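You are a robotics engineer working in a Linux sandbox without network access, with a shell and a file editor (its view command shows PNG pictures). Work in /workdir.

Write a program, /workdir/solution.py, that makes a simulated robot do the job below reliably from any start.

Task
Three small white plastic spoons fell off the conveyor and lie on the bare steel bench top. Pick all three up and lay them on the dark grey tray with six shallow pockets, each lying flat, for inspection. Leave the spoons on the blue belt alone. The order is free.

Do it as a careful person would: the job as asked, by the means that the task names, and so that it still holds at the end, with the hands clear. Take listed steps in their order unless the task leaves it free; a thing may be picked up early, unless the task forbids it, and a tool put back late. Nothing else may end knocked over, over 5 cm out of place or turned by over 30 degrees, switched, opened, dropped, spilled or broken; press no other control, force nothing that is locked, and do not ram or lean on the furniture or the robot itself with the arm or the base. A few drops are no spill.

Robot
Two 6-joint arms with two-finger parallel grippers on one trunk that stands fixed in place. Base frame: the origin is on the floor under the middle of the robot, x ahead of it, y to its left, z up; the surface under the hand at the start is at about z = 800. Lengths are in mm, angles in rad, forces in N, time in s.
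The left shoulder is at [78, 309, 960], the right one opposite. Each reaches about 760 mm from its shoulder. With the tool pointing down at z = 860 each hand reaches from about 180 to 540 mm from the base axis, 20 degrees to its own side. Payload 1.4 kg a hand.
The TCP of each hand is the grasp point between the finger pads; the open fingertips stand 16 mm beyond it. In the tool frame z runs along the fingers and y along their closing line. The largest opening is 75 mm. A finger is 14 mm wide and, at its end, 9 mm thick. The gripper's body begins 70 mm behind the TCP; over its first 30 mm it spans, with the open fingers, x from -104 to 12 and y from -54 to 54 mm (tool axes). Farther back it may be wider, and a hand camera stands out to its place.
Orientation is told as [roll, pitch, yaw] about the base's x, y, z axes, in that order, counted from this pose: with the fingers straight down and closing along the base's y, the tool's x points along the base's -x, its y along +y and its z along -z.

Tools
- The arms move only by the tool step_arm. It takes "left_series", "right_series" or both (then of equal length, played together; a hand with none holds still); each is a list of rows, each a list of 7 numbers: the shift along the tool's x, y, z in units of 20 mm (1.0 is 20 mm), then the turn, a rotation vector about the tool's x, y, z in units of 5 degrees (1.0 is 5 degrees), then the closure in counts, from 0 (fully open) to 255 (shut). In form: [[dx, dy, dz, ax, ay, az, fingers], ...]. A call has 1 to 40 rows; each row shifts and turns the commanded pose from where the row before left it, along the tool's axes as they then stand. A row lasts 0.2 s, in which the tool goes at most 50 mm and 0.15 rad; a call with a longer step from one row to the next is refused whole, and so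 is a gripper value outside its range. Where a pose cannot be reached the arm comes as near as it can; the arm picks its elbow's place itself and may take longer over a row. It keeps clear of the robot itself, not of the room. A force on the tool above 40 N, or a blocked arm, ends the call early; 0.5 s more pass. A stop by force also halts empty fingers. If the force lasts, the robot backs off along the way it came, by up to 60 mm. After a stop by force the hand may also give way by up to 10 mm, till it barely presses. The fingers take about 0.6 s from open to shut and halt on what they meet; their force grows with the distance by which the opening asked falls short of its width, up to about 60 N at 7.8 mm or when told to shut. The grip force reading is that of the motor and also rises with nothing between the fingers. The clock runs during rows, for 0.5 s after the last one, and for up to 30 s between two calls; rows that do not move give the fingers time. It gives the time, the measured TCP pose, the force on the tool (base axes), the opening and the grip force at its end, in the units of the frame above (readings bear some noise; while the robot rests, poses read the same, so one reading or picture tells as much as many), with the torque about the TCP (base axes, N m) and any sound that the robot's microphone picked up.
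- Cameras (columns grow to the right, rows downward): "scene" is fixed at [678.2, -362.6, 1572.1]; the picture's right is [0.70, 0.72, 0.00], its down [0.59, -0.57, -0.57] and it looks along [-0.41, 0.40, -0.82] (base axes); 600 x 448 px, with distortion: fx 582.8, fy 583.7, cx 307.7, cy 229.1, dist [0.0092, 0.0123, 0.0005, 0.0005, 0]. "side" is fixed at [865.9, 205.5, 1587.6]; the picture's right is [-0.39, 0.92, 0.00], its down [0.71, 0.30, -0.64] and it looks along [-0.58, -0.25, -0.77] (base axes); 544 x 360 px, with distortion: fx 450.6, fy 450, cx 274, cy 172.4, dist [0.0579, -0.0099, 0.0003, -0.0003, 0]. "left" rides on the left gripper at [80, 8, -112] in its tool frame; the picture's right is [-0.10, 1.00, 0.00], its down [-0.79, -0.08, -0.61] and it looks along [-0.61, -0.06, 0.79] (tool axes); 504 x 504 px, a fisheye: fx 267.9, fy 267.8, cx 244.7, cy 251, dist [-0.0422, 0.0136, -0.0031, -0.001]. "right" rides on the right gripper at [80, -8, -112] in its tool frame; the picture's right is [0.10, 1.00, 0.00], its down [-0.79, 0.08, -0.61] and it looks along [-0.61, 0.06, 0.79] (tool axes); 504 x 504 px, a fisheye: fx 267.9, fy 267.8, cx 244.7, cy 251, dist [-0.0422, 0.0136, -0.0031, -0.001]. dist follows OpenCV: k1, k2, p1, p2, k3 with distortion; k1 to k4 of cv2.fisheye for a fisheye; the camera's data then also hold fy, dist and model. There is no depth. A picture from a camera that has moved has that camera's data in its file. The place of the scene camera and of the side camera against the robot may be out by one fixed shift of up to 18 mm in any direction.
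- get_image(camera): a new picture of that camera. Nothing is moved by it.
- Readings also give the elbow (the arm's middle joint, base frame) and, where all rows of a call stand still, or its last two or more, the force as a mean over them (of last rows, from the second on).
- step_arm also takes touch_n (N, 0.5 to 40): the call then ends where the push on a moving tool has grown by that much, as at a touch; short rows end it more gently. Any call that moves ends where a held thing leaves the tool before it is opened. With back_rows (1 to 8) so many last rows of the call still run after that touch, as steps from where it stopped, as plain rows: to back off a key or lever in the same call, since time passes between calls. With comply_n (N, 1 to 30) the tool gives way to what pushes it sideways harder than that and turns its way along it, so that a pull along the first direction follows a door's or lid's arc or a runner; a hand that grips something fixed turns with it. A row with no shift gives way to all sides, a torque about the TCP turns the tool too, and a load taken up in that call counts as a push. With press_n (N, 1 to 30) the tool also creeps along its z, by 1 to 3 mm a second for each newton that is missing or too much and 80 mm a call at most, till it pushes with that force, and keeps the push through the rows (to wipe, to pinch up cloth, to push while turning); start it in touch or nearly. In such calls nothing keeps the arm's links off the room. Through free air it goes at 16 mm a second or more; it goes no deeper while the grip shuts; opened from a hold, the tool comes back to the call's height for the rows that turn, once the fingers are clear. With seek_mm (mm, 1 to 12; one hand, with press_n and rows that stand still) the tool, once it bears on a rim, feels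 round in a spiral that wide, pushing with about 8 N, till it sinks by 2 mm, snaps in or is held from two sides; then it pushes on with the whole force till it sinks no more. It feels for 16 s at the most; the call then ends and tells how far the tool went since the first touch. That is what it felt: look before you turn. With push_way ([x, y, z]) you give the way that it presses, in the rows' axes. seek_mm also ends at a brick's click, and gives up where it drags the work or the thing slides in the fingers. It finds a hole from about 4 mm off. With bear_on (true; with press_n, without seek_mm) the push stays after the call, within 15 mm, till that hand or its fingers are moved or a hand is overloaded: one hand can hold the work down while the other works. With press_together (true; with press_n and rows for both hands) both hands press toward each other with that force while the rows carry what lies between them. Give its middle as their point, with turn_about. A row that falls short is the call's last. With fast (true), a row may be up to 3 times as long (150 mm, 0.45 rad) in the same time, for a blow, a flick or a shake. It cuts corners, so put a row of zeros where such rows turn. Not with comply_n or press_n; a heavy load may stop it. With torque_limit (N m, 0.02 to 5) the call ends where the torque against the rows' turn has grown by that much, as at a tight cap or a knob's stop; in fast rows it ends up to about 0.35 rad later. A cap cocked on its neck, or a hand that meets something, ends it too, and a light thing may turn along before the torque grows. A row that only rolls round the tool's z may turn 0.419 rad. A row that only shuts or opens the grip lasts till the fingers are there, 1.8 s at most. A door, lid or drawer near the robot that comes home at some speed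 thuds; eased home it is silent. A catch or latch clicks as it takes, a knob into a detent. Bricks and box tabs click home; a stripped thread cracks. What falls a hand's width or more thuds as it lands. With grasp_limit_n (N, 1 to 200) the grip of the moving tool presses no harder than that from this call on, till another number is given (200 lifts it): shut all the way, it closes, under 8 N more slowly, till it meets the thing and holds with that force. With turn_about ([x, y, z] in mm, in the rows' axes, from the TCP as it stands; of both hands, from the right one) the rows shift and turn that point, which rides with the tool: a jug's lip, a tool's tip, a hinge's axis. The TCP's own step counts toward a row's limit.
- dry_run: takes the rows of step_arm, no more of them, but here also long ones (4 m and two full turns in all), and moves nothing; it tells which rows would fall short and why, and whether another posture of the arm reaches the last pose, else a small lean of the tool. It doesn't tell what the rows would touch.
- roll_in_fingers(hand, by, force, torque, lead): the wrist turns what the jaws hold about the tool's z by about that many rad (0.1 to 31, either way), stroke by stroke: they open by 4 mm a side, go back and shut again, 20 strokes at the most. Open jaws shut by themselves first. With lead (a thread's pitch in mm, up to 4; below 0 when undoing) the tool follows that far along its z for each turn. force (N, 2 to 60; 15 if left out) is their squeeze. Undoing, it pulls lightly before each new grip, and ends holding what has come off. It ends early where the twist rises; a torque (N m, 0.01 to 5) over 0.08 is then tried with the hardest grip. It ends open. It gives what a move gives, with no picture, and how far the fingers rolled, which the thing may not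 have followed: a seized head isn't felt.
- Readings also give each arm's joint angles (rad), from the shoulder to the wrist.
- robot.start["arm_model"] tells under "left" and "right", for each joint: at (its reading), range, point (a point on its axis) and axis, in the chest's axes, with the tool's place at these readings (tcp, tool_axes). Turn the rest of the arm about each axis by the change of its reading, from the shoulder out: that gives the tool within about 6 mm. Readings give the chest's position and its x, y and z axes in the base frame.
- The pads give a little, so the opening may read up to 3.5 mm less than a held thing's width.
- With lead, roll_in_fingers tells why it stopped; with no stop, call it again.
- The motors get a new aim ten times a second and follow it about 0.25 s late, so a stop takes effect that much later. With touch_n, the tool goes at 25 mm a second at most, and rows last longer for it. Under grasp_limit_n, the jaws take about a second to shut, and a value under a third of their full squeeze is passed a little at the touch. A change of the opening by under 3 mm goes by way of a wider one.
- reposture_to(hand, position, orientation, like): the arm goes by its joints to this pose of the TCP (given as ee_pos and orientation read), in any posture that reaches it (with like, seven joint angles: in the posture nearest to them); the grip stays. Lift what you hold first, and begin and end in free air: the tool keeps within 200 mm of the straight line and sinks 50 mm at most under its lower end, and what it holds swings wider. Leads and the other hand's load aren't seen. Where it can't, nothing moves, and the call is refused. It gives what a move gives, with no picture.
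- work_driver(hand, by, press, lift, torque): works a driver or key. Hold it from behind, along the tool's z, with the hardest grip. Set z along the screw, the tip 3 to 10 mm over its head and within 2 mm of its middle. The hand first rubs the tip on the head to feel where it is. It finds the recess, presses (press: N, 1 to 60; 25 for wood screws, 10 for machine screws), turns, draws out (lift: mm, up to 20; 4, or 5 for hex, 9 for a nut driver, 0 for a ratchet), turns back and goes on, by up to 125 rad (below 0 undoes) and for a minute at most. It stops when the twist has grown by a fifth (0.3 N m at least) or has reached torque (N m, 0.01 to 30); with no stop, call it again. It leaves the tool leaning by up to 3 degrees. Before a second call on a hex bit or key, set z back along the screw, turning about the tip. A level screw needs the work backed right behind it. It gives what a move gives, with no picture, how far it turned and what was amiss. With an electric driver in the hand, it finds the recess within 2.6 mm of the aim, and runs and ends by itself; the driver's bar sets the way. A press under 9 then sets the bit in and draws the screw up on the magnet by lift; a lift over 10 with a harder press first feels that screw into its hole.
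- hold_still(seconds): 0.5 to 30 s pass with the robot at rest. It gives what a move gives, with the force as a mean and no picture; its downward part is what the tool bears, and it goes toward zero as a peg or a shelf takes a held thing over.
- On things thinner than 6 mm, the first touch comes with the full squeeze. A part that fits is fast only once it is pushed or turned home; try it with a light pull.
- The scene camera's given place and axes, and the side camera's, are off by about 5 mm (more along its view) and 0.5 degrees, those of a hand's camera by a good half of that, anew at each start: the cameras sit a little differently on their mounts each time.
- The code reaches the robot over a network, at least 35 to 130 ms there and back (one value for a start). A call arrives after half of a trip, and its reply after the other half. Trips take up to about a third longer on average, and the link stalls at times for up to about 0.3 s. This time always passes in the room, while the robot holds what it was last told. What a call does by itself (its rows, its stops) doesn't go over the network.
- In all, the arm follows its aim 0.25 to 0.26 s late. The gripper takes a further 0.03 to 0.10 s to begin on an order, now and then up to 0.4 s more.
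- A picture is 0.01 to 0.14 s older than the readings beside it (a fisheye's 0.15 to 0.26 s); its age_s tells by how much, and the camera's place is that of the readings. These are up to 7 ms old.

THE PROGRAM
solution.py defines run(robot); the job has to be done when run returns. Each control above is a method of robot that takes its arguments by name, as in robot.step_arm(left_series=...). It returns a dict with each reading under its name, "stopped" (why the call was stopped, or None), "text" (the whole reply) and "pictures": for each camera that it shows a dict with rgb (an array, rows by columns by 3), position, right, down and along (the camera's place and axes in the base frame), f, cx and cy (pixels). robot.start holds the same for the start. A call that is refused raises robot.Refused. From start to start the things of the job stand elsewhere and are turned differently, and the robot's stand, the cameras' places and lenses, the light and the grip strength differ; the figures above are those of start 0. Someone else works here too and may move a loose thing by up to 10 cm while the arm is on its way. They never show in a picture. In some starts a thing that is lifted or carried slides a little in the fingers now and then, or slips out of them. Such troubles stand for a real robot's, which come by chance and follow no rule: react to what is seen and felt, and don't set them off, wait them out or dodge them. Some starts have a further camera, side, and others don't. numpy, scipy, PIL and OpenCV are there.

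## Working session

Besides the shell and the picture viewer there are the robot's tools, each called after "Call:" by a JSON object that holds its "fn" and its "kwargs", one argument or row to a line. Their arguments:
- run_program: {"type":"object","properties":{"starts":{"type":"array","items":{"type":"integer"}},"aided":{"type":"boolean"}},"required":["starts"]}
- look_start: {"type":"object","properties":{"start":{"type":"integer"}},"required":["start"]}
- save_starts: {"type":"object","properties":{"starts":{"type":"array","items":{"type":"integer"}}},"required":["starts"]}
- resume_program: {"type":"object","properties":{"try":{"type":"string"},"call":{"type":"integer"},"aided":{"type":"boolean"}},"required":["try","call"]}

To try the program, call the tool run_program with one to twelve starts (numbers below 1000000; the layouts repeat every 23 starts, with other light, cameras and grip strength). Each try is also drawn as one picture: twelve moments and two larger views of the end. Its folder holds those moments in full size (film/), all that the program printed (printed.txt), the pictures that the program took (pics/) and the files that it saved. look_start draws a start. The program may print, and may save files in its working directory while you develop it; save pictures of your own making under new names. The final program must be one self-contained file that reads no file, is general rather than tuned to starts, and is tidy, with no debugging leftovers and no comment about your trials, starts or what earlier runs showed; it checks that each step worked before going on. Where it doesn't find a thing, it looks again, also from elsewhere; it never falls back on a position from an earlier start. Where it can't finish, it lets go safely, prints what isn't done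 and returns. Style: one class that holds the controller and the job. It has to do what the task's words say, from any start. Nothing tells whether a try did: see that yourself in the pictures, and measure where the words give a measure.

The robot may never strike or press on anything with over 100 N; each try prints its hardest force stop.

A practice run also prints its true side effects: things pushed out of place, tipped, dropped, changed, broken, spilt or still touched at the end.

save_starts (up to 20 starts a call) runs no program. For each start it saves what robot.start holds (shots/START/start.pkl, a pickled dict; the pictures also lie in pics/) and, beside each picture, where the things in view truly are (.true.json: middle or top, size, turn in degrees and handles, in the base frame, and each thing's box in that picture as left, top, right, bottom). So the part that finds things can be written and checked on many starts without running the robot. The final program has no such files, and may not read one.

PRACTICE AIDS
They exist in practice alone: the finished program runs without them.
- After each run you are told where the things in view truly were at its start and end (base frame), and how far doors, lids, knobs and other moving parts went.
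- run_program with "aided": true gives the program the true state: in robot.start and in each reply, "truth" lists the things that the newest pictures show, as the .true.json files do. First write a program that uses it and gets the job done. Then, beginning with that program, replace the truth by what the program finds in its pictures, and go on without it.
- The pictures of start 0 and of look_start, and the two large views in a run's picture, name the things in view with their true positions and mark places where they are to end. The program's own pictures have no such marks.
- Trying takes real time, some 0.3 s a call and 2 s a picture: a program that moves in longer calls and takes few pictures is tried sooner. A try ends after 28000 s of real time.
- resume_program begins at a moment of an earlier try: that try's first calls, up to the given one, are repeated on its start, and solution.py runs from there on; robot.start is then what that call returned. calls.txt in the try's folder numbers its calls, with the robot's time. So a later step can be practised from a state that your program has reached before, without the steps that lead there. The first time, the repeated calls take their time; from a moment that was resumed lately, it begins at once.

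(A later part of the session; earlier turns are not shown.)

View /workdir/v/a.png

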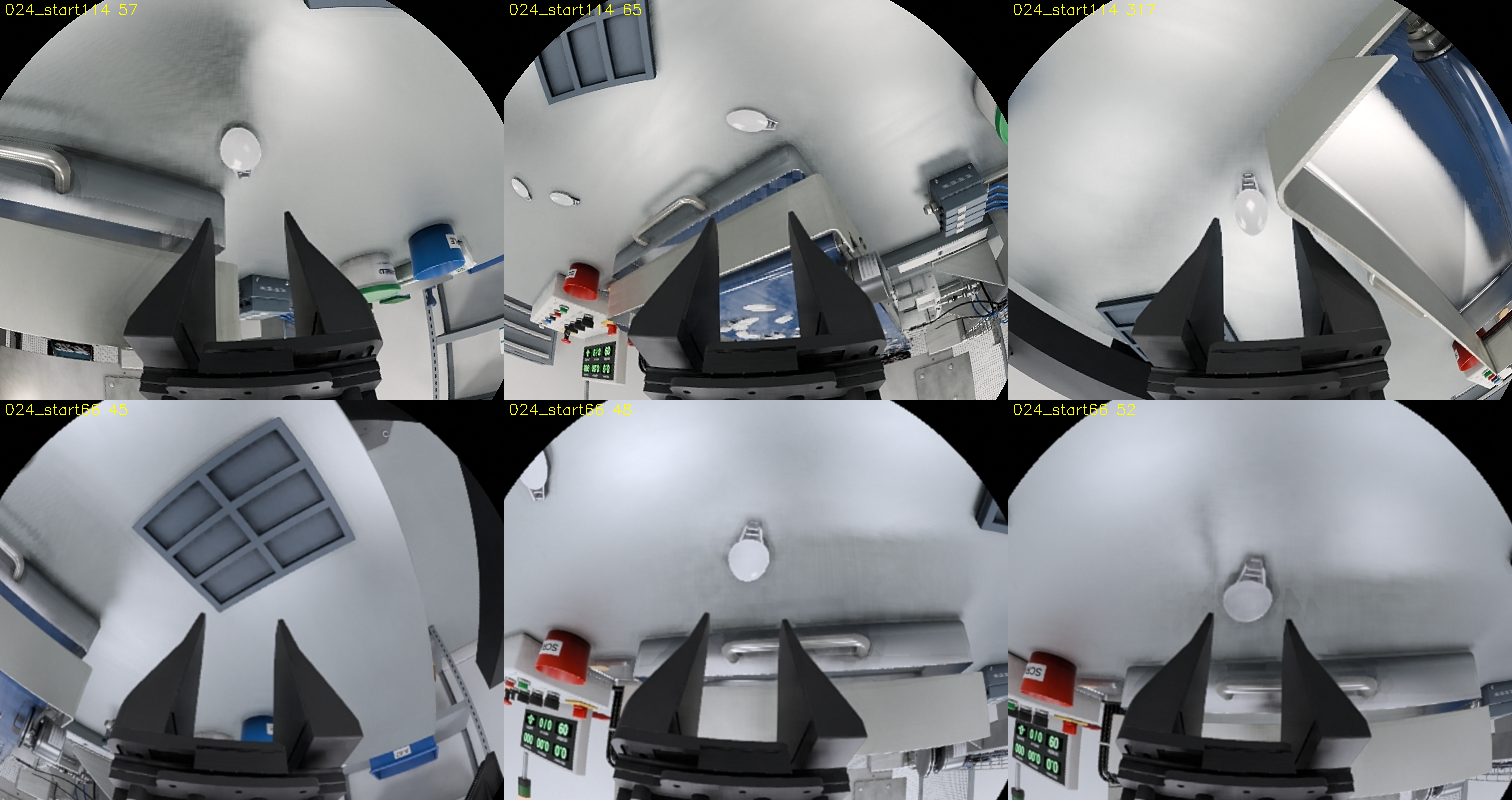

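View /workdir/start0/pics/000_scene.png

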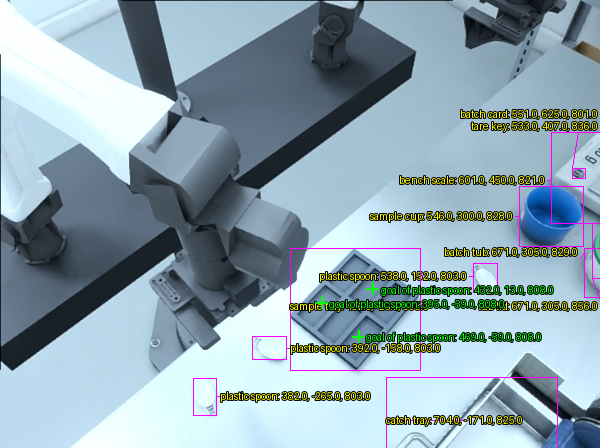

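```bash
cd /workdir && ls && cat build.sh && wc -l src/* && cat src/a_head.py
```

```text
build.sh
close.pkl
dev.py
e1.py
e2.py
e3.py
e4.py
ed.py
ends.py
exp2.py
exp_base.py
fing.pkl
fits.pkl
geo.py
good_023.py
harness_drop.py
harness_drop2.py
harness_flip.py
harness_flip3.py
harness_slide.py
inv.pkl
kin.py
layouts.txt
lib0.py
mkresume.py
mkset.py
mkset2.py
pics
r35.pkl
r35_old.pkl
r38.pkl
rec.pkl
runs
seg.pkl
set11.pkl
set8.pkl
shots
show.py
solution.py
sq.py
src
src_v1
src_v2
src_v3
src_v4
start0
t1.py
t10.py
t11.py
t12.py
t13.py
t14.py
t15.py
t2.py
t20.py
t21.py
t22.py
t23.py
t24.py
t25.py
t26.py
t27.py
t28.py
t29.py
t3.py
t30.py
t31.py
t32.py
t33.py
t34.py
t35.py
t36.py
t37.py
t38.py
t39.py
t4.py
t40.py
t41.py
t42.py
t43.py
t44.py
t45.py
t46.py
t47.py
t48.py
t49.py
t5.py
t6.py
t7.py
t8.py
t9.py
tr.sh
tr2.sh
trayfit.py
trayhist.py
tt.py
v
#!/bin/bash
cd /workdir
if [ "$1" = final ]; then cat src/[a-d]_*.py > solution.py; else cat src/[a-d]_*.py src/z_dev.py > solution.py; fi
python -c "import ast;ast.parse(open('solution.py').read())" && wc -l solution.py
  367 src/a_head.py
   91 src/b_tray.py
  106 src/c_spoon.py
  629 src/d_job.py
   70 src/z_dev.py
 1263 total
"""Pick the three fallen spoons off the bench and lay each in a pocket of the sample tray.

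Lengths are in mm and angles in rad.  A pose is a 4 x 4 matrix.
"""
import itertools
import math
from types import SimpleNamespace

import cv2
import numpy as np
from scipy.ndimage import map_coordinates, maximum_filter
from scipy.spatial.transform import Rotation

HANDS = ("left", "right")
SIDE = {"left": 1.0, "right": -1.0}
OTHER = {"left": "right", "right": "left"}
SPOONS = 3

BENCH_Z = 800.0
SEARCH_AREA = ((150.0, 660.0), (-460.0, 460.0))   # x and y range of the bench within reach
MIDDLE = (370.0, 440.0)    # x range that is well clear of both the bench's edge and the conveyor
CONVEYOR_X = 525.0         # the conveyor's end may stand this near,
CONVEYOR_GAP = 72.0        # but no nearer than this behind a thing on the bench;
CONVEYOR_Z = 955.0         # over this height the hand is clear of it

TRAY_SIZE = (152.2, 124.3)
TRAY_HEIGHT = 11.0
TRAY_Z = BENCH_Z + TRAY_HEIGHT
POCKET_SIZE = (64.5, 31.6)
POCKETS = np.array([(36.2 * i, 38.85 * j) for i in (-1, 1) for j in (-1, 0, 1)])
TRAY_SPREAD = np.array([30, 30, 15, 0.08, 0.08, 0.2])     # how far the tray may lie from a guess

BOWL = (21.0, 13.0)        # half length and half width of a spoon's bowl
STUB = 10.0                # how far the handle's stub stands out from the bowl
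SPOON_OUTLINE = np.array([(21, 0, 0)] + [(x, side * y, 0) for x, y in ((0, 13), (15, 9), (-15, 9), (-31, 4))
                                         for side in (-1, 1)], float)
SPOON_PARTS = np.array([(0, 0, 0), (-26, 0, 0)], float)     # the middle of the bowl and of the stub
RIM_HEIGHT = 5.5           # height of the bowl's rim over what the spoon lies on

TIP = 16.0                 # the fingertips stand this far beyond the TCP
# A finger as the hand camera sees it, y counted from its pad: straight edges (from, to, outward) and hulls.
FINGER_EDGES = (
    ((-9.2, 0, 10), (-33, 1, -16), (0, -1, 0)), ((6.2, 3.4, 11), (6.2, 6.6, -7), (0, 1, 0)),
    ((6.4, 8.2, -14), (6.5, 18.1, -38), (0, 1, 0)), ((5.9, 1.7, 15.5), (5.9, 2.7, 15.5), (1, 0, 0)),
)
FINGER_HULLS = (
    ((8, -1, 17), (8, 4, 17), (-5, -1, 15), (10, 10, -17), (-22, -1, -20), (10, -1, -17)),
    ((10, 10, -17), (0, 32, -45), (10, 27, -68), (10, -1, -68), (-60, -1, -55), (-22, -1, -20)),
)
HAND_CORNERS = np.array([(x, side * y, z) for side in (-1, 1) for x, y, z in (
    (-9, 24, 16), (-33, 24, -16), (-60, 24, -55), (-104, 54, -70), (-104, 54, -100), (12, 54, -70), (100, 25, -112))])
TOOL_DOWN = np.diag([-1.0, 1.0, -1.0])
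STILL = [0.0] * 6          # a row that does not move
FINGER_HALF_WIDTH = 7.0
FULL_OPENING = 75.0
OPENING = 40.0             # leaves room round a spoon, and keeps the fingers off its neighbours
SLIDE_OPENING = 18.0       # sets one fingertip on each half of a spoon
GRIP_FORCE = 12.0
GUARD_FORCE = 24.0         # ends a descent; the joints' friction alone can read nearly as much
SLIDE_FORCE = 2.0
PINCH_FORCE = 10.0         # keeps the fingertips down on the bench while they shut
BUMP_TORQUE = 0.8          # N m; more than the fingertips can cause, so the gripper's body has met something

# How far each joint's aim must lead it before it moves; the shoulder (second) sticks the most.
FRICTION = np.array([0.003, 0.011, 0.006, 0.003, 0.004, 0.004])
SWING, SHOULDER, ELBOW, WRIST_ROLL = 0, 1, 2, 5
POSE_WEIGHTS = np.array([1, 1, 1, 25, 25, 40])     # what a mm and a rad of pose error count
# How far the joints' true angles and the arm's true place may lie from the readings.
ARM_ERRORS = np.array([0.015, 0.02, 0.02, 0.05, 0.04, 0.05, 5, 5, 5])

# Heights of the fingertips over the surface that they work on.
LOOK_HEIGHT = 55.0
CARRY_HEIGHT = 35.0
AIM_HEIGHT = 15.0
RELEASE_HEIGHT = 6.0
RELEASE_TOLERANCE = np.array([2.5, 1.3, 1.6, 0.07])     # along the pocket, across it, in height and in yaw
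SEATED_TURN = 0.33         # turned by more against its pocket, a spoon rides on the ribs
TRAY_MARGIN = 5.0          # a bowl whose middle is nearer than this to the tray's edge lies on the tray

PARK = (250.0, 330.0, 990.0)
SURVEY_POINTS = ((320, 260), (480, 220), (480, 50), (320, 60))    # y counts toward the hand's own side
SURVEY_TURNS = (0.0, 0.7, -0.7, 1.3)
LEANS = np.radians([0, 7, 14, 20, 25, 30])
# Ways to grip: where along the spoon, the fingers' turn against it, their opening, the width that they then hold,
# and what that way costs in a plan.
BOWL_GRIPS = ((0, 0, OPENING, 26, 0), (0, 0.35, OPENING, 26, 2), (0, -0.35, OPENING, 26, 2),
              (-STUB / 2, math.pi / 2, 66, 52, 2.5))
STUB_GRIPS = ((-23, 0, OPENING, 12.5, 0),)
RELAY_COST = 4.0
SPOON_SCORE = 0.30         # the least score at which a find may be a spoon
CLOSE_SCORE = 0.35         # the least that a spoon scores from straight above
SURE_SCORE = 0.42          # clutter stays under this
ROUNDS = 30
NUDGES = 6


# ---------------------------------------------------------------- geometry

def pose(rotation=np.eye(3), position=(0, 0, 0)):
    matrix = np.eye(4)
    matrix[:3, :3], matrix[:3, 3] = rotation, position
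    return matrix


def turn(vector):
    return cv2.Rodrigues(np.asarray(vector, float))[0]


def turn_vector(rotation):
    return Rotation.from_matrix(rotation).as_rotvec()


def nudge(x):
    """The pose of a small motion: three shifts, then a rotation vector."""
    return pose(turn(x[3:6]), x[:3])


def flat_pose(x, y, z, yaw):
    return pose(turn((0, 0, yaw)), (x, y, z))


def apply(matrix, points):
    return np.asarray(points, float) @ matrix[:3, :3].T + matrix[:3, 3]


def inverse(matrix):
    return pose(matrix[:3, :3].T, -matrix[:3, :3].T @ matrix[:3, 3])


def heading(matrix):
    """Yaw of a pose, taken from its y axis, which stays level when a tool leans."""
    return math.atan2(-matrix[0, 1], matrix[1, 1])


def wrap(angle, period=2 * math.pi):
    return (angle + period / 2) % period - period / 2


def difference(a, b):
    """The shift and the rotation vector, in base axes, that take pose b to pose a."""
    return np.r_[a[:3, 3] - b[:3, 3], turn_vector(a[:3, :3] @ b[:3, :3].T)]


def raised(matrix, height):
    return pose(position=(0, 0, height)) @ matrix


def gap(a, b):
    """Level distance between two poses."""
    return float(np.linalg.norm(a[:2, 3] - b[:2, 3]))


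def arm_chain(start, hand):
    """The moving joints of an arm, in the base frame."""
    model = start["arm_model"][hand]
    chest = pose(np.array(start["chest axes"]).T, start["chest position"])
    axes = np.array(model["axis"], float) @ chest[:3, :3].T
    used = np.linalg.norm(axes, axis=1) > 0.5
    return SimpleNamespace(
        used=used, at=np.array(model["at"])[used], limits=np.array(model["range"])[used],
        points=apply(chest, model["point"])[used],
        axes=axes[used] / np.linalg.norm(axes[used], axis=1, keepdims=True),
        tool=chest @ pose(np.array(model["tool_axes"]).T, model["tcp"]))


def forward(chain, joints):
    """Tool pose and Jacobian at these joint angles."""
    link, points, axes = np.eye(4), [], []
    for point, axis, angle in zip(chain.points, chain.axes, joints - chain.at):
        points.append(apply(link, point))
        axes.append(link[:3, :3] @ axis)
        rotation = turn(axis * angle)
        link = link @ pose(rotation, point - rotation @ point)
    tool = link @ chain.tool
    return tool, np.hstack([np.cross(axes, tool[:3, 3] - np.array(points)), axes]).T


def solve_arm(chain, tool):
    """Joint angles, elbow up, that bring the tool as near to a pose as they can, and the miss that is left."""
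    def bearing(point):
        return math.atan2(point[1] - chain.points[0, 1], point[0] - chain.points[0, 0])

    swing = (bearing(tool[:3, 3]) - bearing(chain.points[3])) * chain.axes[0, 2]
    roll = wrap(heading(tool) - bearing(tool[:3, 3])) * chain.axes[WRIST_ROLL, 2]
    joints = np.array([chain.at[0] + swing, 0.7, 2.0, 0.7, math.pi / 2, np.clip(roll, -2, 2)])
    weights = np.array([1, 1, 1, 200, 200, 200])
    for _ in range(25):
        reached, slope = forward(chain, joints)
        miss, slope = difference(tool, reached) * weights, slope * weights[:, None]
        if np.linalg.norm(miss) < 0.1:
            break
        change = np.linalg.solve(slope.T @ slope + 30 * np.eye(6), slope.T @ miss)
        joints = np.clip(joints + change * min(1, 0.4 / abs(change).max()), *chain.limits.T)
    return joints, float(np.linalg.norm(miss))


def rows_between(first, last, pace):
    """Rows without the closure that lead straight from one tool pose to another, pace mm at a time."""
    yaws = heading(first), heading(last)
    start, end = (turn((0, 0, -yaw)) @ matrix[:3, :3] for yaw, matrix in zip(yaws, (first, last)))
    tilt, shift = turn_vector(start.T @ end), last[:3, 3] - first[:3, 3]
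    count = math.ceil(max(np.linalg.norm(shift) / pace, (abs(yaws[1] - yaws[0]) + np.linalg.norm(tilt)) / 0.13, 1))
    path = [pose(turn((0, 0, np.interp(s, (0, 1), yaws))) @ start @ turn(s * tilt), first[:3, 3] + s * shift)
            for s in np.linspace(0, 1, count + 1)]
    steps = [inverse(before) @ after for before, after in zip(path, path[1:])]
    return [np.r_[step[:3, 3] / 20, np.degrees(turn_vector(step[:3, :3])) / 5].tolist() for step in steps]


def tool_over(place, lean, height=0.0):
    """The tool whose pads straddle a bowl at this place, leaning along it, its tips height over the support."""
    lowest = TIP * math.cos(lean) + FINGER_HALF_WIDTH * math.sin(lean)
    back = (lowest - RIM_HEIGHT) * math.tan(lean) - 4 * math.sin(lean)
    return place @ pose(turn((0, -lean, 0)) @ TOOL_DOWN, (-back, 0, lowest - RIM_HEIGHT + height))


def tool_for(grip, height):
    return tool_over(grip.spoon.pose @ grip.offset, grip.lean, height)


def overhang(tool, conveyor_x):
    """How far the hand would reach into a conveyor that ends at this x."""
    x, _, z = apply(tool, HAND_CORNERS).T
    return max(np.minimum(x - conveyor_x, CONVEYOR_Z - z).max(), 0.0)


# ---------------------------------------------------------------- cameras

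def make_view(picture):
    axes = np.array([picture["right"], picture["down"], picture["along"]], float).T
    grey = cv2.cvtColor(np.ascontiguousarray(picture["rgb"]), cv2.COLOR_RGB2GRAY).astype(np.float32)
    view = SimpleNamespace(
        rgb=picture["rgb"], grey=grey, pose=pose(Rotation.from_matrix(axes).as_matrix(), picture["position"]),
        focal=np.array([picture["f"], picture.get("fy", picture["f"])], float),
        centre=np.array([picture["cx"], picture["cy"]], float),
        dist=np.array(picture.get("dist", np.zeros(5)), float),
        fisheye=picture.get("model") == "fisheye",
        clear=np.zeros(grey.shape, np.uint8))
    view.clear[3:-3, 3:-3] = 1
    if view.fisheye:
        rows, columns = np.indices(grey.shape)
        view.clear[np.hypot(columns - view.centre[0], rows - view.centre[1]) > view.focal[0]] = 0
    return view


def pixels(view, points, frame=None):
    """Where points appear; frame takes them to the camera's axes (default: base points)."""
    x, y, z = np.moveaxis(apply(inverse(view.pose) if frame is None else frame, points), -1, 0)
    k = view.dist
    if view.fisheye:
        radius = np.hypot(x, y) + 1e-9
        angle = np.arctan2(radius, z)
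        a2 = np.minimum(angle, 1.3) ** 2
        scale = angle * (1 + a2 * (k[0] + a2 * (k[1] + a2 * (k[2] + a2 * k[3])))) / radius
        u, v = x * scale, y * scale
    else:
        x, y = x / np.maximum(z, 1.0), y / np.maximum(z, 1.0)
        r2 = np.minimum(x * x + y * y, 1.0)
        scale = 1 + r2 * (k[0] + r2 * (k[1] + r2 * k[4]))
        u = x * scale + 2 * k[2] * x * y + k[3] * (r2 + 2 * x * x)
        v = y * scale + 2 * k[3] * x * y + k[2] * (r2 + 2 * y * y)
    return np.stack([u, v], -1) * view.focal + view.centre


def sample(image, uv, order=1):
    return map_coordinates(image, [uv[..., 1], uv[..., 0]], order=order)


def in_sight(view, points):
    return bool(sample(view.clear, pixels(view, points), 0).all())


def hide_gripper(view, tool_in_camera, opening):
    """Mark the part of a hand camera's picture that its own gripper covers."""
    hidden = np.zeros_like(view.clear)
    for side in (-1, 1):
        for hull in FINGER_HULLS:
            corners = (np.array(hull, float) + (0, opening / 2, 0)) * (1, side, 1)
            outline = cv2.convexHull(np.round(pixels(view, corners, tool_in_camera)).astype(np.int32))
            cv2.fillConvexPoly(hidden, outline, 1)
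    hidden[int(pixels(view, (10, 0, -58), tool_in_camera)[1]):] = 1
    view.clear[cv2.dilate(hidden, np.ones((9, 9), np.uint8)) > 0] = 0


def top_view(view, area, plane, step):
    """The picture laid flat on a plane: brightness, validity, and the x and y of its cells."""
    xs, ys = (np.arange(low, high, step) for low, high in area)
    x, y = np.meshgrid(xs, ys)
    uv = pixels(view, apply(plane, np.stack([x, y, np.zeros_like(x)], -1))).astype(np.float32)
    grey = cv2.remap(view.grey, uv, None, cv2.INTER_CUBIC, borderMode=cv2.BORDER_REPLICATE)
    clear = cv2.remap(view.clear, uv, None, cv2.INTER_NEAREST)
    return np.maximum(grey, 0), clear.astype(np.float32), xs, ys


def stencil_grid(radius, step, yaw):
    """Coordinates along and across yaw for the cells of a square stencil."""
    ticks = np.arange(-round(radius / step), round(radius / step) + 1) * step
    x, y = np.meshgrid(ticks, ticks)
    return x * math.cos(yaw) + y * math.sin(yaw), y * math.cos(yaw) - x * math.sin(yaw)


def correlate(image, stencil):
    return cv2.filter2D(image, -1, stencil.astype(np.float32), borderType=cv2.BORDER_CONSTANT)


def peaks(scores, yaws, xs, ys, z, spacing, least, most):
    """The poses at the best local maxima of a stack of score maps, one for each yaw."""
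    best = scores.max(0)
    cells = np.argwhere((best == maximum_filter(best, int(spacing / (xs[1] - xs[0])))) & (best > least))
    cells = sorted(map(tuple, cells), key=lambda cell: -best[cell])[:most]
    return [flat_pose(xs[j], ys[i], z, yaws[scores[:, i, j].argmax()]) for i, j in cells]


def edge_marks(start, end, outward, spacing):
    """Marks along a straight edge of a model; each is a point, the edge's direction and its outward normal."""
    length = math.dist(start, end)
    points = np.linspace(start, end, int(length / spacing) + 1)
    return np.array([(point, np.subtract(end, start) / length, outward) for point in points])


def find_edges(view, image, frame, marks, signs, reach):
    """Search across edge marks for the steepest rise (sign 1) or fall (-1) along their normals."""
    points, tangents, normals = marks.transpose(1, 0, 2)
    uv = pixels(view, points, frame)
    along = pixels(view, points + tangents, frame) - uv
    along /= np.linalg.norm(along, axis=1, keepdims=True) + 1e-9
    across = along[:, ::-1] * (1, -1)
    across *= np.sign(np.sum((pixels(view, points + normals, frame) - uv) * across, 1, keepdims=True))
    offsets = np.arange(-reach - 1, reach + 1.01, 0.5)
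    line = uv[:, None] + offsets[:, None] * across[:, None]
    profile = np.mean([sample(image, line + shift * along[:, None]) for shift in (-1, 0, 1)], 0)
    slope = (profile[:, 4:] - profile[:, :-4]) * np.reshape(signs, (-1, 1))
    index = np.clip(slope.argmax(1), 1, slope.shape[1] - 2)
    before, peak, after = (slope[np.arange(len(index)), index + i] for i in (-1, 0, 1))
    fine = 0.25 * (before - after) / np.minimum(before - 2 * peak + after, -1e-6)
    offset = offsets[2:-2][index] + np.clip(fine, -0.5, 0.5)
    return SimpleNamespace(
        points=points, uv=uv + offset[:, None] * across, across=across, profile=profile,
        strength=np.where((peak >= before) & (peak >= after), peak, 0.0),
        seen=sample(view.clear, line, 0).all(1))


def fit_edges(view, frame, edges, use, prior_frame, spread, tolerance):
    """Move a model, tied to prior_frame by spread, onto found edges; gives its frame and the misses."""
    def misses(x):
        uv = pixels(view, edges.points[use], prior_frame @ nudge(x * spread))
        return np.sum((uv - edges.uv[use]) * edges.across[use], 1)

    moved = inverse(prior_frame) @ frame
    x = np.r_[moved[:3, 3], turn_vector(moved[:3, :3])] / spread
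    for _ in range(5):
        miss = misses(x)
        slope = np.stack([(misses(x + 1e-3 * e) - miss) / 1e-3 for e in np.eye(6)], 1)
        weighted = slope.T / (1 + (miss / tolerance) ** 2) / tolerance ** 2 / 4
        x = x - np.linalg.solve(weighted @ slope + np.eye(6), weighted @ miss + x)
    return prior_frame @ nudge(x * spread), misses(x)


def fit_fingers(view, tool_in_camera, opening):
    """The tool's pose in the camera's axes, fitted to the fingers' outline; None if that is unclear."""
    marks = np.vstack([edge_marks(*edge, 3) for edge in FINGER_EDGES])
    marks[:, 0, 1] += opening / 2
    marks, frame = np.vstack([marks, marks * (1, -1, 1)]), tool_in_camera
    spread = np.array([4, 4, 4, 0.004, 0.004, 0.004])
    for reach in (12, 6, 3, 2):
        edges = find_edges(view, view.grey / view.grey.mean(), frame, marks, 1, reach)
        frame, misses = fit_edges(view, frame, edges, edges.strength > 0.12, tool_in_camera, spread, reach / 5)
    return frame if np.sum(abs(misses) < 0.6) > 0.7 * len(marks) else None
```

```bash
cd /workdir && cat src/d_job.py | head -420
```

```text
# ---------------------------------------------------------------- the job

class SpoonJob:
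    """Finds the tray and the spoons with the hand cameras, and moves the spoons one at a time."""

    def __init__(self, robot):
        self.robot, self.reading = robot, robot.start
        self.arms = {hand: SimpleNamespace(
            chain=arm_chain(robot.start, hand),
            errors=np.zeros(9),       # six joint offsets and a shift, learnt from views of the tray
            mount=np.eye(4),          # the camera's true place on the hand against its given one,
            shifts=[],                # and the single measurements of it
            direction=np.zeros(6),    # the way each joint moved last
            opening=OPENING, span=2 * BOWL[1], parked=False) for hand in HANDS}
        self.sightings = []           # views in which the tray was measured
        self.tray = None              # pose of the middle of the tray's top
        self.loose = []               # spoons on the bench
        self.laid = []                # spoons on the tray
        self.checked = False          # whether that list tells how the tray stands now
        self.bumps = 0
        self.nudges = 0

    # ------------------------------------------------------------ where the hands are

    def joints(self, hand):
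        return np.array(self.reading[f"{hand}_joint angles"])[self.arms[hand].chain.used]

    def read_pose(self, hand):
        rotation = Rotation.from_euler("xyz", self.reading[f"{hand}_orientation"]).as_matrix()
        return pose(rotation @ TOOL_DOWN, self.reading[f"{hand}_ee_pos"])

    def correction(self, hand, joints):
        """Takes a pose as it is read at these joint angles to where it truly is."""
        chain, errors = self.arms[hand].chain, self.arms[hand].errors
        return pose(position=errors[6:]) @ forward(chain, joints + errors[:6])[0] @ inverse(forward(chain, joints)[0])

    def tool(self, hand):
        return self.correction(hand, self.joints(hand)) @ self.read_pose(hand)

    def joints_for(self, hand, tool):
        """The joint readings at which the tool truly has this pose, and whether it is in easy reach."""
        arm = self.arms[hand]
        joints, miss = solve_arm(arm.chain, pose(position=-arm.errors[6:]) @ tool)
        joints = joints - arm.errors[:6]
        spare = np.minimum(joints - arm.chain.limits[:, 0], arm.chain.limits[:, 1] - joints)
        return joints, miss < 1 and spare.min() > 0.1 and spare[ELBOW] > 0.18 and joints[ELBOW] > 0.45

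    def width(self, hand):
        return self.reading[f"{hand}_grip_width"]

    def holding(self, hand):
        arm = self.arms[hand]
        return arm.opening == 0 and -5 < self.width(hand) - arm.span < 3

    def bumped(self, hand):
        """Whether the last move ran into something with more than the fingertips."""
        hard_stop = any(word in (self.reading["stopped"] or "") for word in ("its limit", "blocked"))
        return hard_stop or np.linalg.norm(self.reading[f"{hand}_ft_torque"]) > BUMP_TORQUE

    # ------------------------------------------------------------ moving

    def play(self, hand, rows, **limits):
        """Play rows with the fingers as they were last told; True unless the call was stopped."""
        closure = round(255 * (1 - self.arms[hand].opening / FULL_OPENING))
        for first in range(0, len(rows), 40):
            series = [row + [closure] for row in rows[first:first + 40]]
            self.reading = self.robot.step_arm(**{f"{hand}_series": series}, **limits)
            self.bumps += self.bumped(hand)
            if self.reading["stopped"] or self.bumped(hand):
                return False
        return True

    def set_fingers(self, hand, opening):
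        self.arms[hand].opening = opening
        for _ in range(4):
            before = self.width(hand)
            self.play(hand, [STILL] * 3, grasp_limit_n=GRIP_FORCE)
            if abs(self.width(hand) - opening) < 1.5 or abs(self.width(hand) - before) < 0.5:
                break

    def pinch(self, hand):
        """Shut the fingers while they bear on the bench, so that they cannot ride up over sloping sides."""
        self.play(hand, [STILL] * 6, press_n=PINCH_FORCE)
        self.arms[hand].opening = 0
        self.play(hand, [STILL] * 14, press_n=PINCH_FORCE, grasp_limit_n=GRIP_FORCE)

    def drive(self, hand, change, pace=30.0, **limits):
        """Change the joint angles along a straight path of the tool, allowing for the joints' friction."""
        arm, joints = self.arms[hand], self.joints(hand)
        direction = np.where(abs(change) > 0.0015, np.sign(change), arm.direction)
        first = forward(arm.chain, joints + FRICTION * arm.direction)[0]
        last = forward(arm.chain, joints + change + FRICTION * direction)[0]
        done = self.play(hand, rows_between(first, last, pace), **limits)
        arm.direction, arm.parked = direction * done, False
        return done

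    def go(self, hand, tool, pace=30.0, **limits):
        """Move straight to a pose; False if something holds the hand up or it loses its load."""
        for _ in range(6):
            before = self.tool(hand)
            done = self.drive(hand, self.joints_for(hand, tool)[0] - self.joints(hand), pace, **limits)
            if self.bumped(hand):
                return False
            if np.linalg.norm(difference(tool, self.tool(hand))[:3]) < 8:
                return True
            if not done and (not limits or np.linalg.norm(difference(before, self.tool(hand))[:3]) < 2):
                return False     # a guarded move that still gets on was only stopped by friction
        return False

    def trim(self, hand, error):
        """Take out a small pose error without the shoulder, which sticks too much for that."""
        slope = forward(self.arms[hand].chain, self.joints(hand))[1] * POSE_WEIGHTS[:, None]
        slope[:, SHOULDER] = 0
        change = np.linalg.solve(slope.T @ slope + 20 * np.eye(6), slope.T @ (error * POSE_WEIGHTS))
        return self.drive(hand, change, pace=6.0)

    def settle(self, hand, tool, tolerance):
        """Come down gently to a pose near the work and stand within tolerance of it."""
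        if np.linalg.norm(difference(tool, self.tool(hand))[:3]) > 10:
            if not self.go(hand, raised(tool, 6), pace=5.0, touch_n=GUARD_FORCE):
                return False
        for _ in range(6):
            error = difference(tool, self.tool(hand))
            if np.linalg.norm(error[:3] * (1, 1, 0.7)) < tolerance and abs(error[5]) < 0.03:
                break
            if not self.trim(hand, error):
                return False
        return True

    def rise(self, hand, z):
        """Lift the TCP straight up to z, if it is lower."""
        tool = self.tool(hand)
        if tool[2, 3] < z - 6:
            self.go(hand, raised(tool, z - tool[2, 3]), pace=15.0)

    def travel(self, hand, tool, height=LOOK_HEIGHT):
        """Go to a pose with the fingertips at least height over the bench, the other hand out of the way."""
        loaded = self.holding(hand)
        self.park(OTHER[hand])
        self.rise(hand, BENCH_Z + TIP + height)
        return self.holding(hand) == loaded and self.go(hand, tool)

    def park(self, hand):
        if not self.arms[hand].parked:
            self.rise(hand, BENCH_Z + TIP + 80)
            self.go(hand, pose(TOOL_DOWN, np.array(PARK) * (1, SIDE[hand], 1)), pace=40.0)
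            self.arms[hand].parked = True

    def touch_down(self, hand, tool):
        """Lower the fingers in short steps till they rest on something; gives how far over the pose that is."""
        heights = []
        for _ in range(20):
            error = difference(tool, self.tool(hand))
            heights.append(-error[2])
            if heights[-1] < -9 or (len(heights) > 2 and heights[-3] - heights[-1] < 0.7):
                break
            error[2] = -max(1.5, min(4.0, heights[-1] - 2))
            self.trim(hand, error)
        self.trim(hand, np.array([0, 0, 0.5, 0, 0, 0]))
        return heights[-1]

    # ------------------------------------------------------------ looking

    def look(self, hand):
        """A picture from a hand at rest.  The first ones also tell where the camera sits against the fingers."""
        for _ in range(6):
            before = self.read_pose(hand)
            self.reading = self.robot.hold_still(seconds=0.5)
            if np.linalg.norm(difference(before, self.read_pose(hand)) * POSE_WEIGHTS) < 0.6:
                break
        arm, view = self.arms[hand], make_view(self.robot.get_image(camera=hand)["pictures"][hand])
        view.hand, view.joints, view.given = hand, self.joints(hand), view.pose
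        tool = inverse(view.given) @ self.read_pose(hand)
        if len(arm.shifts) < 7 and arm.opening == OPENING:
            fitted = fit_fingers(view, tool, self.width(hand))
            if fitted is not None:
                arm.shifts.append((tool - fitted)[:3, 3])
                arm.mount = pose(position=np.median(arm.shifts, 0))
        hide_gripper(view, inverse(arm.mount) @ tool, self.width(hand))
        return self.located(view)

    def located(self, view):
        view.pose = self.correction(view.hand, view.joints) @ view.given @ self.arms[view.hand].mount
        return view

    def measure_tray(self, view, search=True):
        """Fit the tray where it was, or else wherever it is in the view, and learn from it."""
        fit = self.tray is not None and fit_tray(view, self.tray)
        if not fit and search:
            fit = find_tray(view, SEARCH_AREA)
        if not fit:
            return False
        view.tray = fit
        if fit.quality > 0.8 and fit.edges > 100:
            self.sightings.append(view)
            self.calibrate()
        seen = self.located(view).pose @ fit.frame
        yaw = heading(seen)
        if self.tray is not None:
            yaw = heading(self.tray) + wrap(yaw - heading(self.tray), math.pi)
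        self.tray = flat_pose(*seen[:3, 3], yaw)
        return True

    def calibrate(self):
        """Find the arms' errors from the tray being level, of known height, and mostly where it was before."""
        spread = np.tile(ARM_ERRORS, 2)
        for outlier in (30, 15, 8, 4, 3, 3):
            errors = np.concatenate([self.arms[hand].errors for hand in HANDS])
            terms, earlier = [], []
            for view in self.sightings:
                arm, column = self.arms[view.hand], 9 * HANDS.index(view.hand)
                tool, jacobian = forward(arm.chain, view.joints + arm.errors[:6])
                tray = self.located(view).pose @ view.tray.frame
                slope = np.zeros((6, 18))
                slope[:, column:column + 6] = jacobian
                slope[:3, column:column + 6] += np.cross(jacobian[3:].T, tray[:3, 3] - tool[:3, 3]).T
                slope[:3, column + 6:column + 9] = np.eye(3)
                state = np.r_[tray[:3, 3] - (0, 0, TRAY_Z), -tray[1, 2], tray[0, 2], heading(tray)]
                far = max(np.linalg.norm(view.tray.frame[:3, 3]) / 220, 1)
                noise = np.array([1.5, 1.5, far, 0.006, 0.006, 0.01]) * far
                terms.append((state[2:5] / noise[2:5], slope[2:5] / noise[2:5, None]))
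                for other_state, other_slope, other_noise in earlier[-3:]:
                    change, both = state - other_state, 1.5 * np.hypot(noise, other_noise)
                    change[5] = wrap(change[5], math.pi)
                    terms.append(((change / both)[[0, 1, 5]], ((slope - other_slope) / both[:, None])[[0, 1, 5]]))
                earlier.append((state, slope, noise))
            normal, gradient = np.diag(spread ** -2), errors / spread ** 2
            for miss, slope in terms:
                weight = 1 / (1 + miss @ miss / outlier ** 2) ** 2
                normal, gradient = normal + weight * slope.T @ slope, gradient + weight * slope.T @ miss
            for hand, values in zip(HANDS, np.split(errors - np.linalg.solve(normal, gradient), 2)):
                self.arms[hand].errors = values

    def view_of(self, hand, point, distance, swing=0.0):
        """A picture that shows a point from this distance, clear of the fingers; None if out of reach."""
        base = self.arms[hand].chain.points[0]
        yaw = math.atan2(point[1] - base[1], point[0] - base[0]) + swing * SIDE[hand]
        sight = np.array([80.0, 0, -112]) + distance * np.array([-0.17, 0, 0.985])
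        for lean in np.radians([0, 10, 20, 30, 40]):
            rotation = turn((0, 0, yaw)) @ turn((0, -lean, 0)) @ TOOL_DOWN
            tool = pose(rotation, (point[0], point[1], BENCH_Z) - rotation @ sight)
            if self.joints_for(hand, tool)[1] and not overhang(tool, CONVEYOR_X):
                self.travel(hand, tool, 80)
                return self.look(hand)
        return None

    def note_spoons(self, view, centre, radius):
        """Bring the list of loose spoons up to date round a point."""
        area = [(max(low, at - radius), min(high, at + radius)) for (low, high), at in zip(SEARCH_AREA, centre)]
        for spoon in self.loose:
            inside = all(low < at < high for (low, high), at in zip(area, spoon.pose[:2, 3]))
            near = np.linalg.norm(spoon.pose[:3, 3] - view.pose[:3, 3]) < 240
            if inside and near and in_sight(view, apply(spoon.pose, SPOON_OUTLINE)):
                spoon.score = 0.0
        for found in find_spoons(view, area, BENCH_Z + RIM_HEIGHT):
            spoon = next((spoon for spoon in self.loose if gap(spoon.pose, found.pose) < 24), None)
            if spoon is None:
                self.loose.append(SimpleNamespace(tries=0, **vars(found)))
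            elif found.score > spoon.score - 0.05:
                spoon.pose, spoon.flipped, spoon.score = found.pose, found.flipped, max(found.score, spoon.score)
        self.loose = [spoon for spoon in self.loose if spoon.score > 0 and not self.on_tray(spoon.pose)]

    def forget(self, spoon):
        self.loose = [other for other in self.loose if other is not spoon]

    def look_round(self, hand, point, distance=280):
        """Search the bench round a point, with this hand or else with the other."""
        view = self.view_of(hand, point, distance) or self.view_of(OTHER[hand], point, distance)
        if view:
            self.note_spoons(view, point, 0.6 * distance)

    def off_tray(self, place):
        """How far a place lies outside the tray's edge."""
        if self.tray is None:
            return math.inf
        return (abs((inverse(self.tray) @ place)[:2, 3]) - np.array(TRAY_SIZE) / 2).max()

    def on_tray(self, place):
        return self.off_tray(place) < TRAY_MARGIN

    def survey(self, swing):
        """Look over the bench and the tray with both hands."""
        views = []
        for hand in HANDS:
            for x, y in SURVEY_POINTS:
                view = self.view_of(hand, (x, y * SIDE[hand]), 270, swing)
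                if view:
                    self.measure_tray(view)
                    views.append((view, (x, y * SIDE[hand])))
            for turned in (swing + 0.8, swing - 0.5):
                view = self.tray is not None and self.view_of(hand, self.tray[:2, 3], 230, turned)
                if view:
                    self.measure_tray(view)
        for view, point in views:
            self.note_spoons(self.located(view), point, 190)

    def inspect_tray(self, hand):
        """See what lies on the tray: over which pockets, and whether flat in one.  False without a full view."""
        corners = np.c_[POCKETS * (1.8, 1.3), np.zeros(len(POCKETS))]
        for looker, swing in ((hand, 0.0), (hand, 0.0), (hand, 0.6), (OTHER[hand], 0.0)):
            view = self.tray is not None and self.view_of(looker, self.tray[:2, 3], 240, swing)
            if view and self.measure_tray(view) and in_sight(view, apply(self.tray, corners)):
                break
        else:
            return False
        self.loose, self.laid = [spoon for spoon in self.loose if not self.on_tray(spoon.pose)], []
        area = [(at - 100, at + 100) for at in self.tray[:2, 3]]
        for spoon in find_spoons(view, area, self.tray[2, 3] - 0.5, spacing=16):
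            shade = np.median(sample(view.grey, pixels(view, apply(spoon.pose, SPOON_OUTLINE[:3] / 2))))
            pale = shade > (view.tray.dark + view.tray.bright) / 2
            if pale and spoon.score > CLOSE_SCORE and self.on_tray(spoon.pose):
                outline = apply(inverse(self.tray) @ spoon.pose, SPOON_OUTLINE)
                beyond = (abs(outline[:, None, :2] - POCKETS) - np.array(POCKET_SIZE) / 2).max(2)
                straight = abs(wrap(heading(spoon.pose) - heading(self.tray), math.pi)) < SEATED_TURN
                spoon.pockets, spoon.seated = np.flatnonzero(beyond.min(0) < 0), straight and beyond.max(0).min() < 1.2
                self.laid.append(spoon)
        return True

    # ------------------------------------------------------------ planning

    def pocket(self, index):
        """Pose of the middle of a pocket, at the height of the rim of a spoon that lies on the ribs."""
        return self.tray @ flat_pose(*POCKETS[index], RIM_HEIGHT, 0)

    def free_pockets(self, but=None):
        """The pockets that no spoon, other than the one named, lies in or over."""
        taken = {index for spoon in self.laid if spoon is not but for index in spoon.pockets}
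        return [index for index in range(len(POCKETS)) if index not in taken]

    def strain(self, hand, place, lean):
        """How awkward it is for a hand to work at a place with this lean; infinite if it cannot."""
        for height in (0, LOOK_HEIGHT):
            joints, reached = self.joints_for(hand, tool_over(place, lean, height))
            if not reached:
                return math.inf
        things = map(self.pocket, range(len(POCKETS))) if self.on_tray(place) else [place]
        conveyor = max(CONVEYOR_X, max(thing[0, 3] for thing in things) + CONVEYOR_GAP) - 8 * min(self.bumps, 4)
        risk = overhang(tool_over(place, lean), conveyor)
        folded = max(joints[ELBOW] - 2.5, 0)
        across_chest = max(joints[SWING] + joints[SHOULDER] - 1.95, 0)
        return 2 * folded + 6 * across_chest + 0.15 * joints[WRIST_ROLL] ** 2 + 0.1 * risk

    def best_pocket(self, hand, lean):
        """The easiest free pocket for a hand, as (strain, pocket, turn of the hand against the tray)."""
        options = []
        for index, turned in itertools.product(self.free_pockets(), (0, math.pi)):
            hides_tray = POCKETS[index, 0] * math.cos(turned) < 0
            strain = self.strain(hand, self.pocket(index) @ flat_pose(0, 0, 0, turned), lean)
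            options.append((strain + 0.15 * hides_tray, index, turned))
        return min(options, default=(math.inf, None, 0))

    def crowded(self, spoon, place, opening):
        """Whether a spoon leans on the tray, or a finger that comes down at this place would land on something."""
        feet = [place @ flat_pose(x, side * (opening / 2 + y), 0, 0)
                for x, y, side in itertools.product((-8, 8), (0, 9), (-1, 1))]
        on_spoon = any(np.linalg.norm((inverse(other.pose) @ foot)[:2, 3] / (BOWL[0] + 6, BOWL[1] + 2)) < 1
                       for other in self.loose if other is not spoon for foot in feet)
        leaning = any(self.off_tray(spoon.pose @ pose(position=point)) < -3 for point in SPOON_OUTLINE)
        return on_spoon or leaning or any(self.off_tray(foot) < 1.5 for foot in feet)

    def grips(self, spoon, pockets):
        """The ways to take a spoon, best first.  One taken by its ends, or out of reach of the pockets, is relayed."""
        by_stub = spoon.flipped or spoon.tries % 3 == 2     # upside down, a bowl has no side to hold by
        grips = []
        for along, skew, opening, span, extra in STUB_GRIPS if by_stub else BOWL_GRIPS:
            if grips and not spoon.tries and grips[0].cost < extra:
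                break
            for hand, turned in itertools.product(HANDS, (skew, skew + math.pi)):
                place = spoon.pose @ flat_pose(along, 0, 0, turned)
                if self.crowded(spoon, place, opening):
                    continue
                onward = {lean: pockets[hand, lean] if opening <= OPENING else math.inf for lean in LEANS}
                cost, lean = min((3 * lean + min(onward[lean], RELAY_COST) + self.strain(hand, place, lean), lean)
                                 for lean in LEANS)
                hides_bowl = by_stub and turned == 0
                if cost < math.inf:
                    grips.append(SimpleNamespace(
                        cost=cost + extra + 2 * hides_bowl, spoon=spoon, hand=hand, lean=lean, opening=opening,
                        span=span, by_stub=by_stub, offset=inverse(spoon.pose) @ place,
                        relay=onward[lean] > RELAY_COST))
            grips.sort(key=lambda grip: grip.cost)
        return grips

    def plan(self, spoons):
        """A grip on that one of the likeliest spoons which leaves the least choice; None if there is none."""
        pockets = {(hand, lean): self.best_pocket(hand, lean)[0] for hand in HANDS for lean in LEANS}
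        choices = []
        for spoon in spoons:
            grips = len(choices) < SPOONS - len(self.laid) and self.grips(spoon, pockets)
            if grips:
                choices.append(grips[spoon.tries // 2 % len(grips)])
        return max(choices, key=lambda grip: min(grip.cost, 2.5) - 3 * grip.spoon.tries, default=None)

    def room(self, place, spoon):
        """How much bare bench a spoon would have round it at a place."""
        others = [gap(place, other.pose) - BOWL[0] for other in self.loose if other is not spoon]
        return min(others + [self.off_tray(place)])

    def free_spot(self, grip):
        """A clear place in the middle of the bench, or else where the held spoon came from."""
        for y, x in itertools.product(sorted(range(-200, 201, 40), key=abs), MIDDLE):
            place = flat_pose(x, y, BENCH_Z + RIM_HEIGHT, 0)
            if self.room(place, grip.spoon) > 50 and self.strain(grip.hand, place, grip.lean) < 2:
                return place
        return grip.spoon.pose @ grip.offset

    # ------------------------------------------------------------ picking and laying

    def find_again(self, hand, spoon, reach):
        """Measure a spoon that lies just under the fingers; False if it is not there."""
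        found = match_spoon(self.look(hand), spoon.pose, spoon.flipped, reach, reach / 25)
        if found.score > SPOON_SCORE:
            spoon.pose = found.pose
        return found.score > SPOON_SCORE

    def approach(self, grip):
        """Bring the open hand over a spoon; False if a spoon on the bench no longer lies as it did."""
        hand, spoon, planned, flipped = grip.hand, grip.spoon, grip.spoon.pose, grip.spoon.flipped
```

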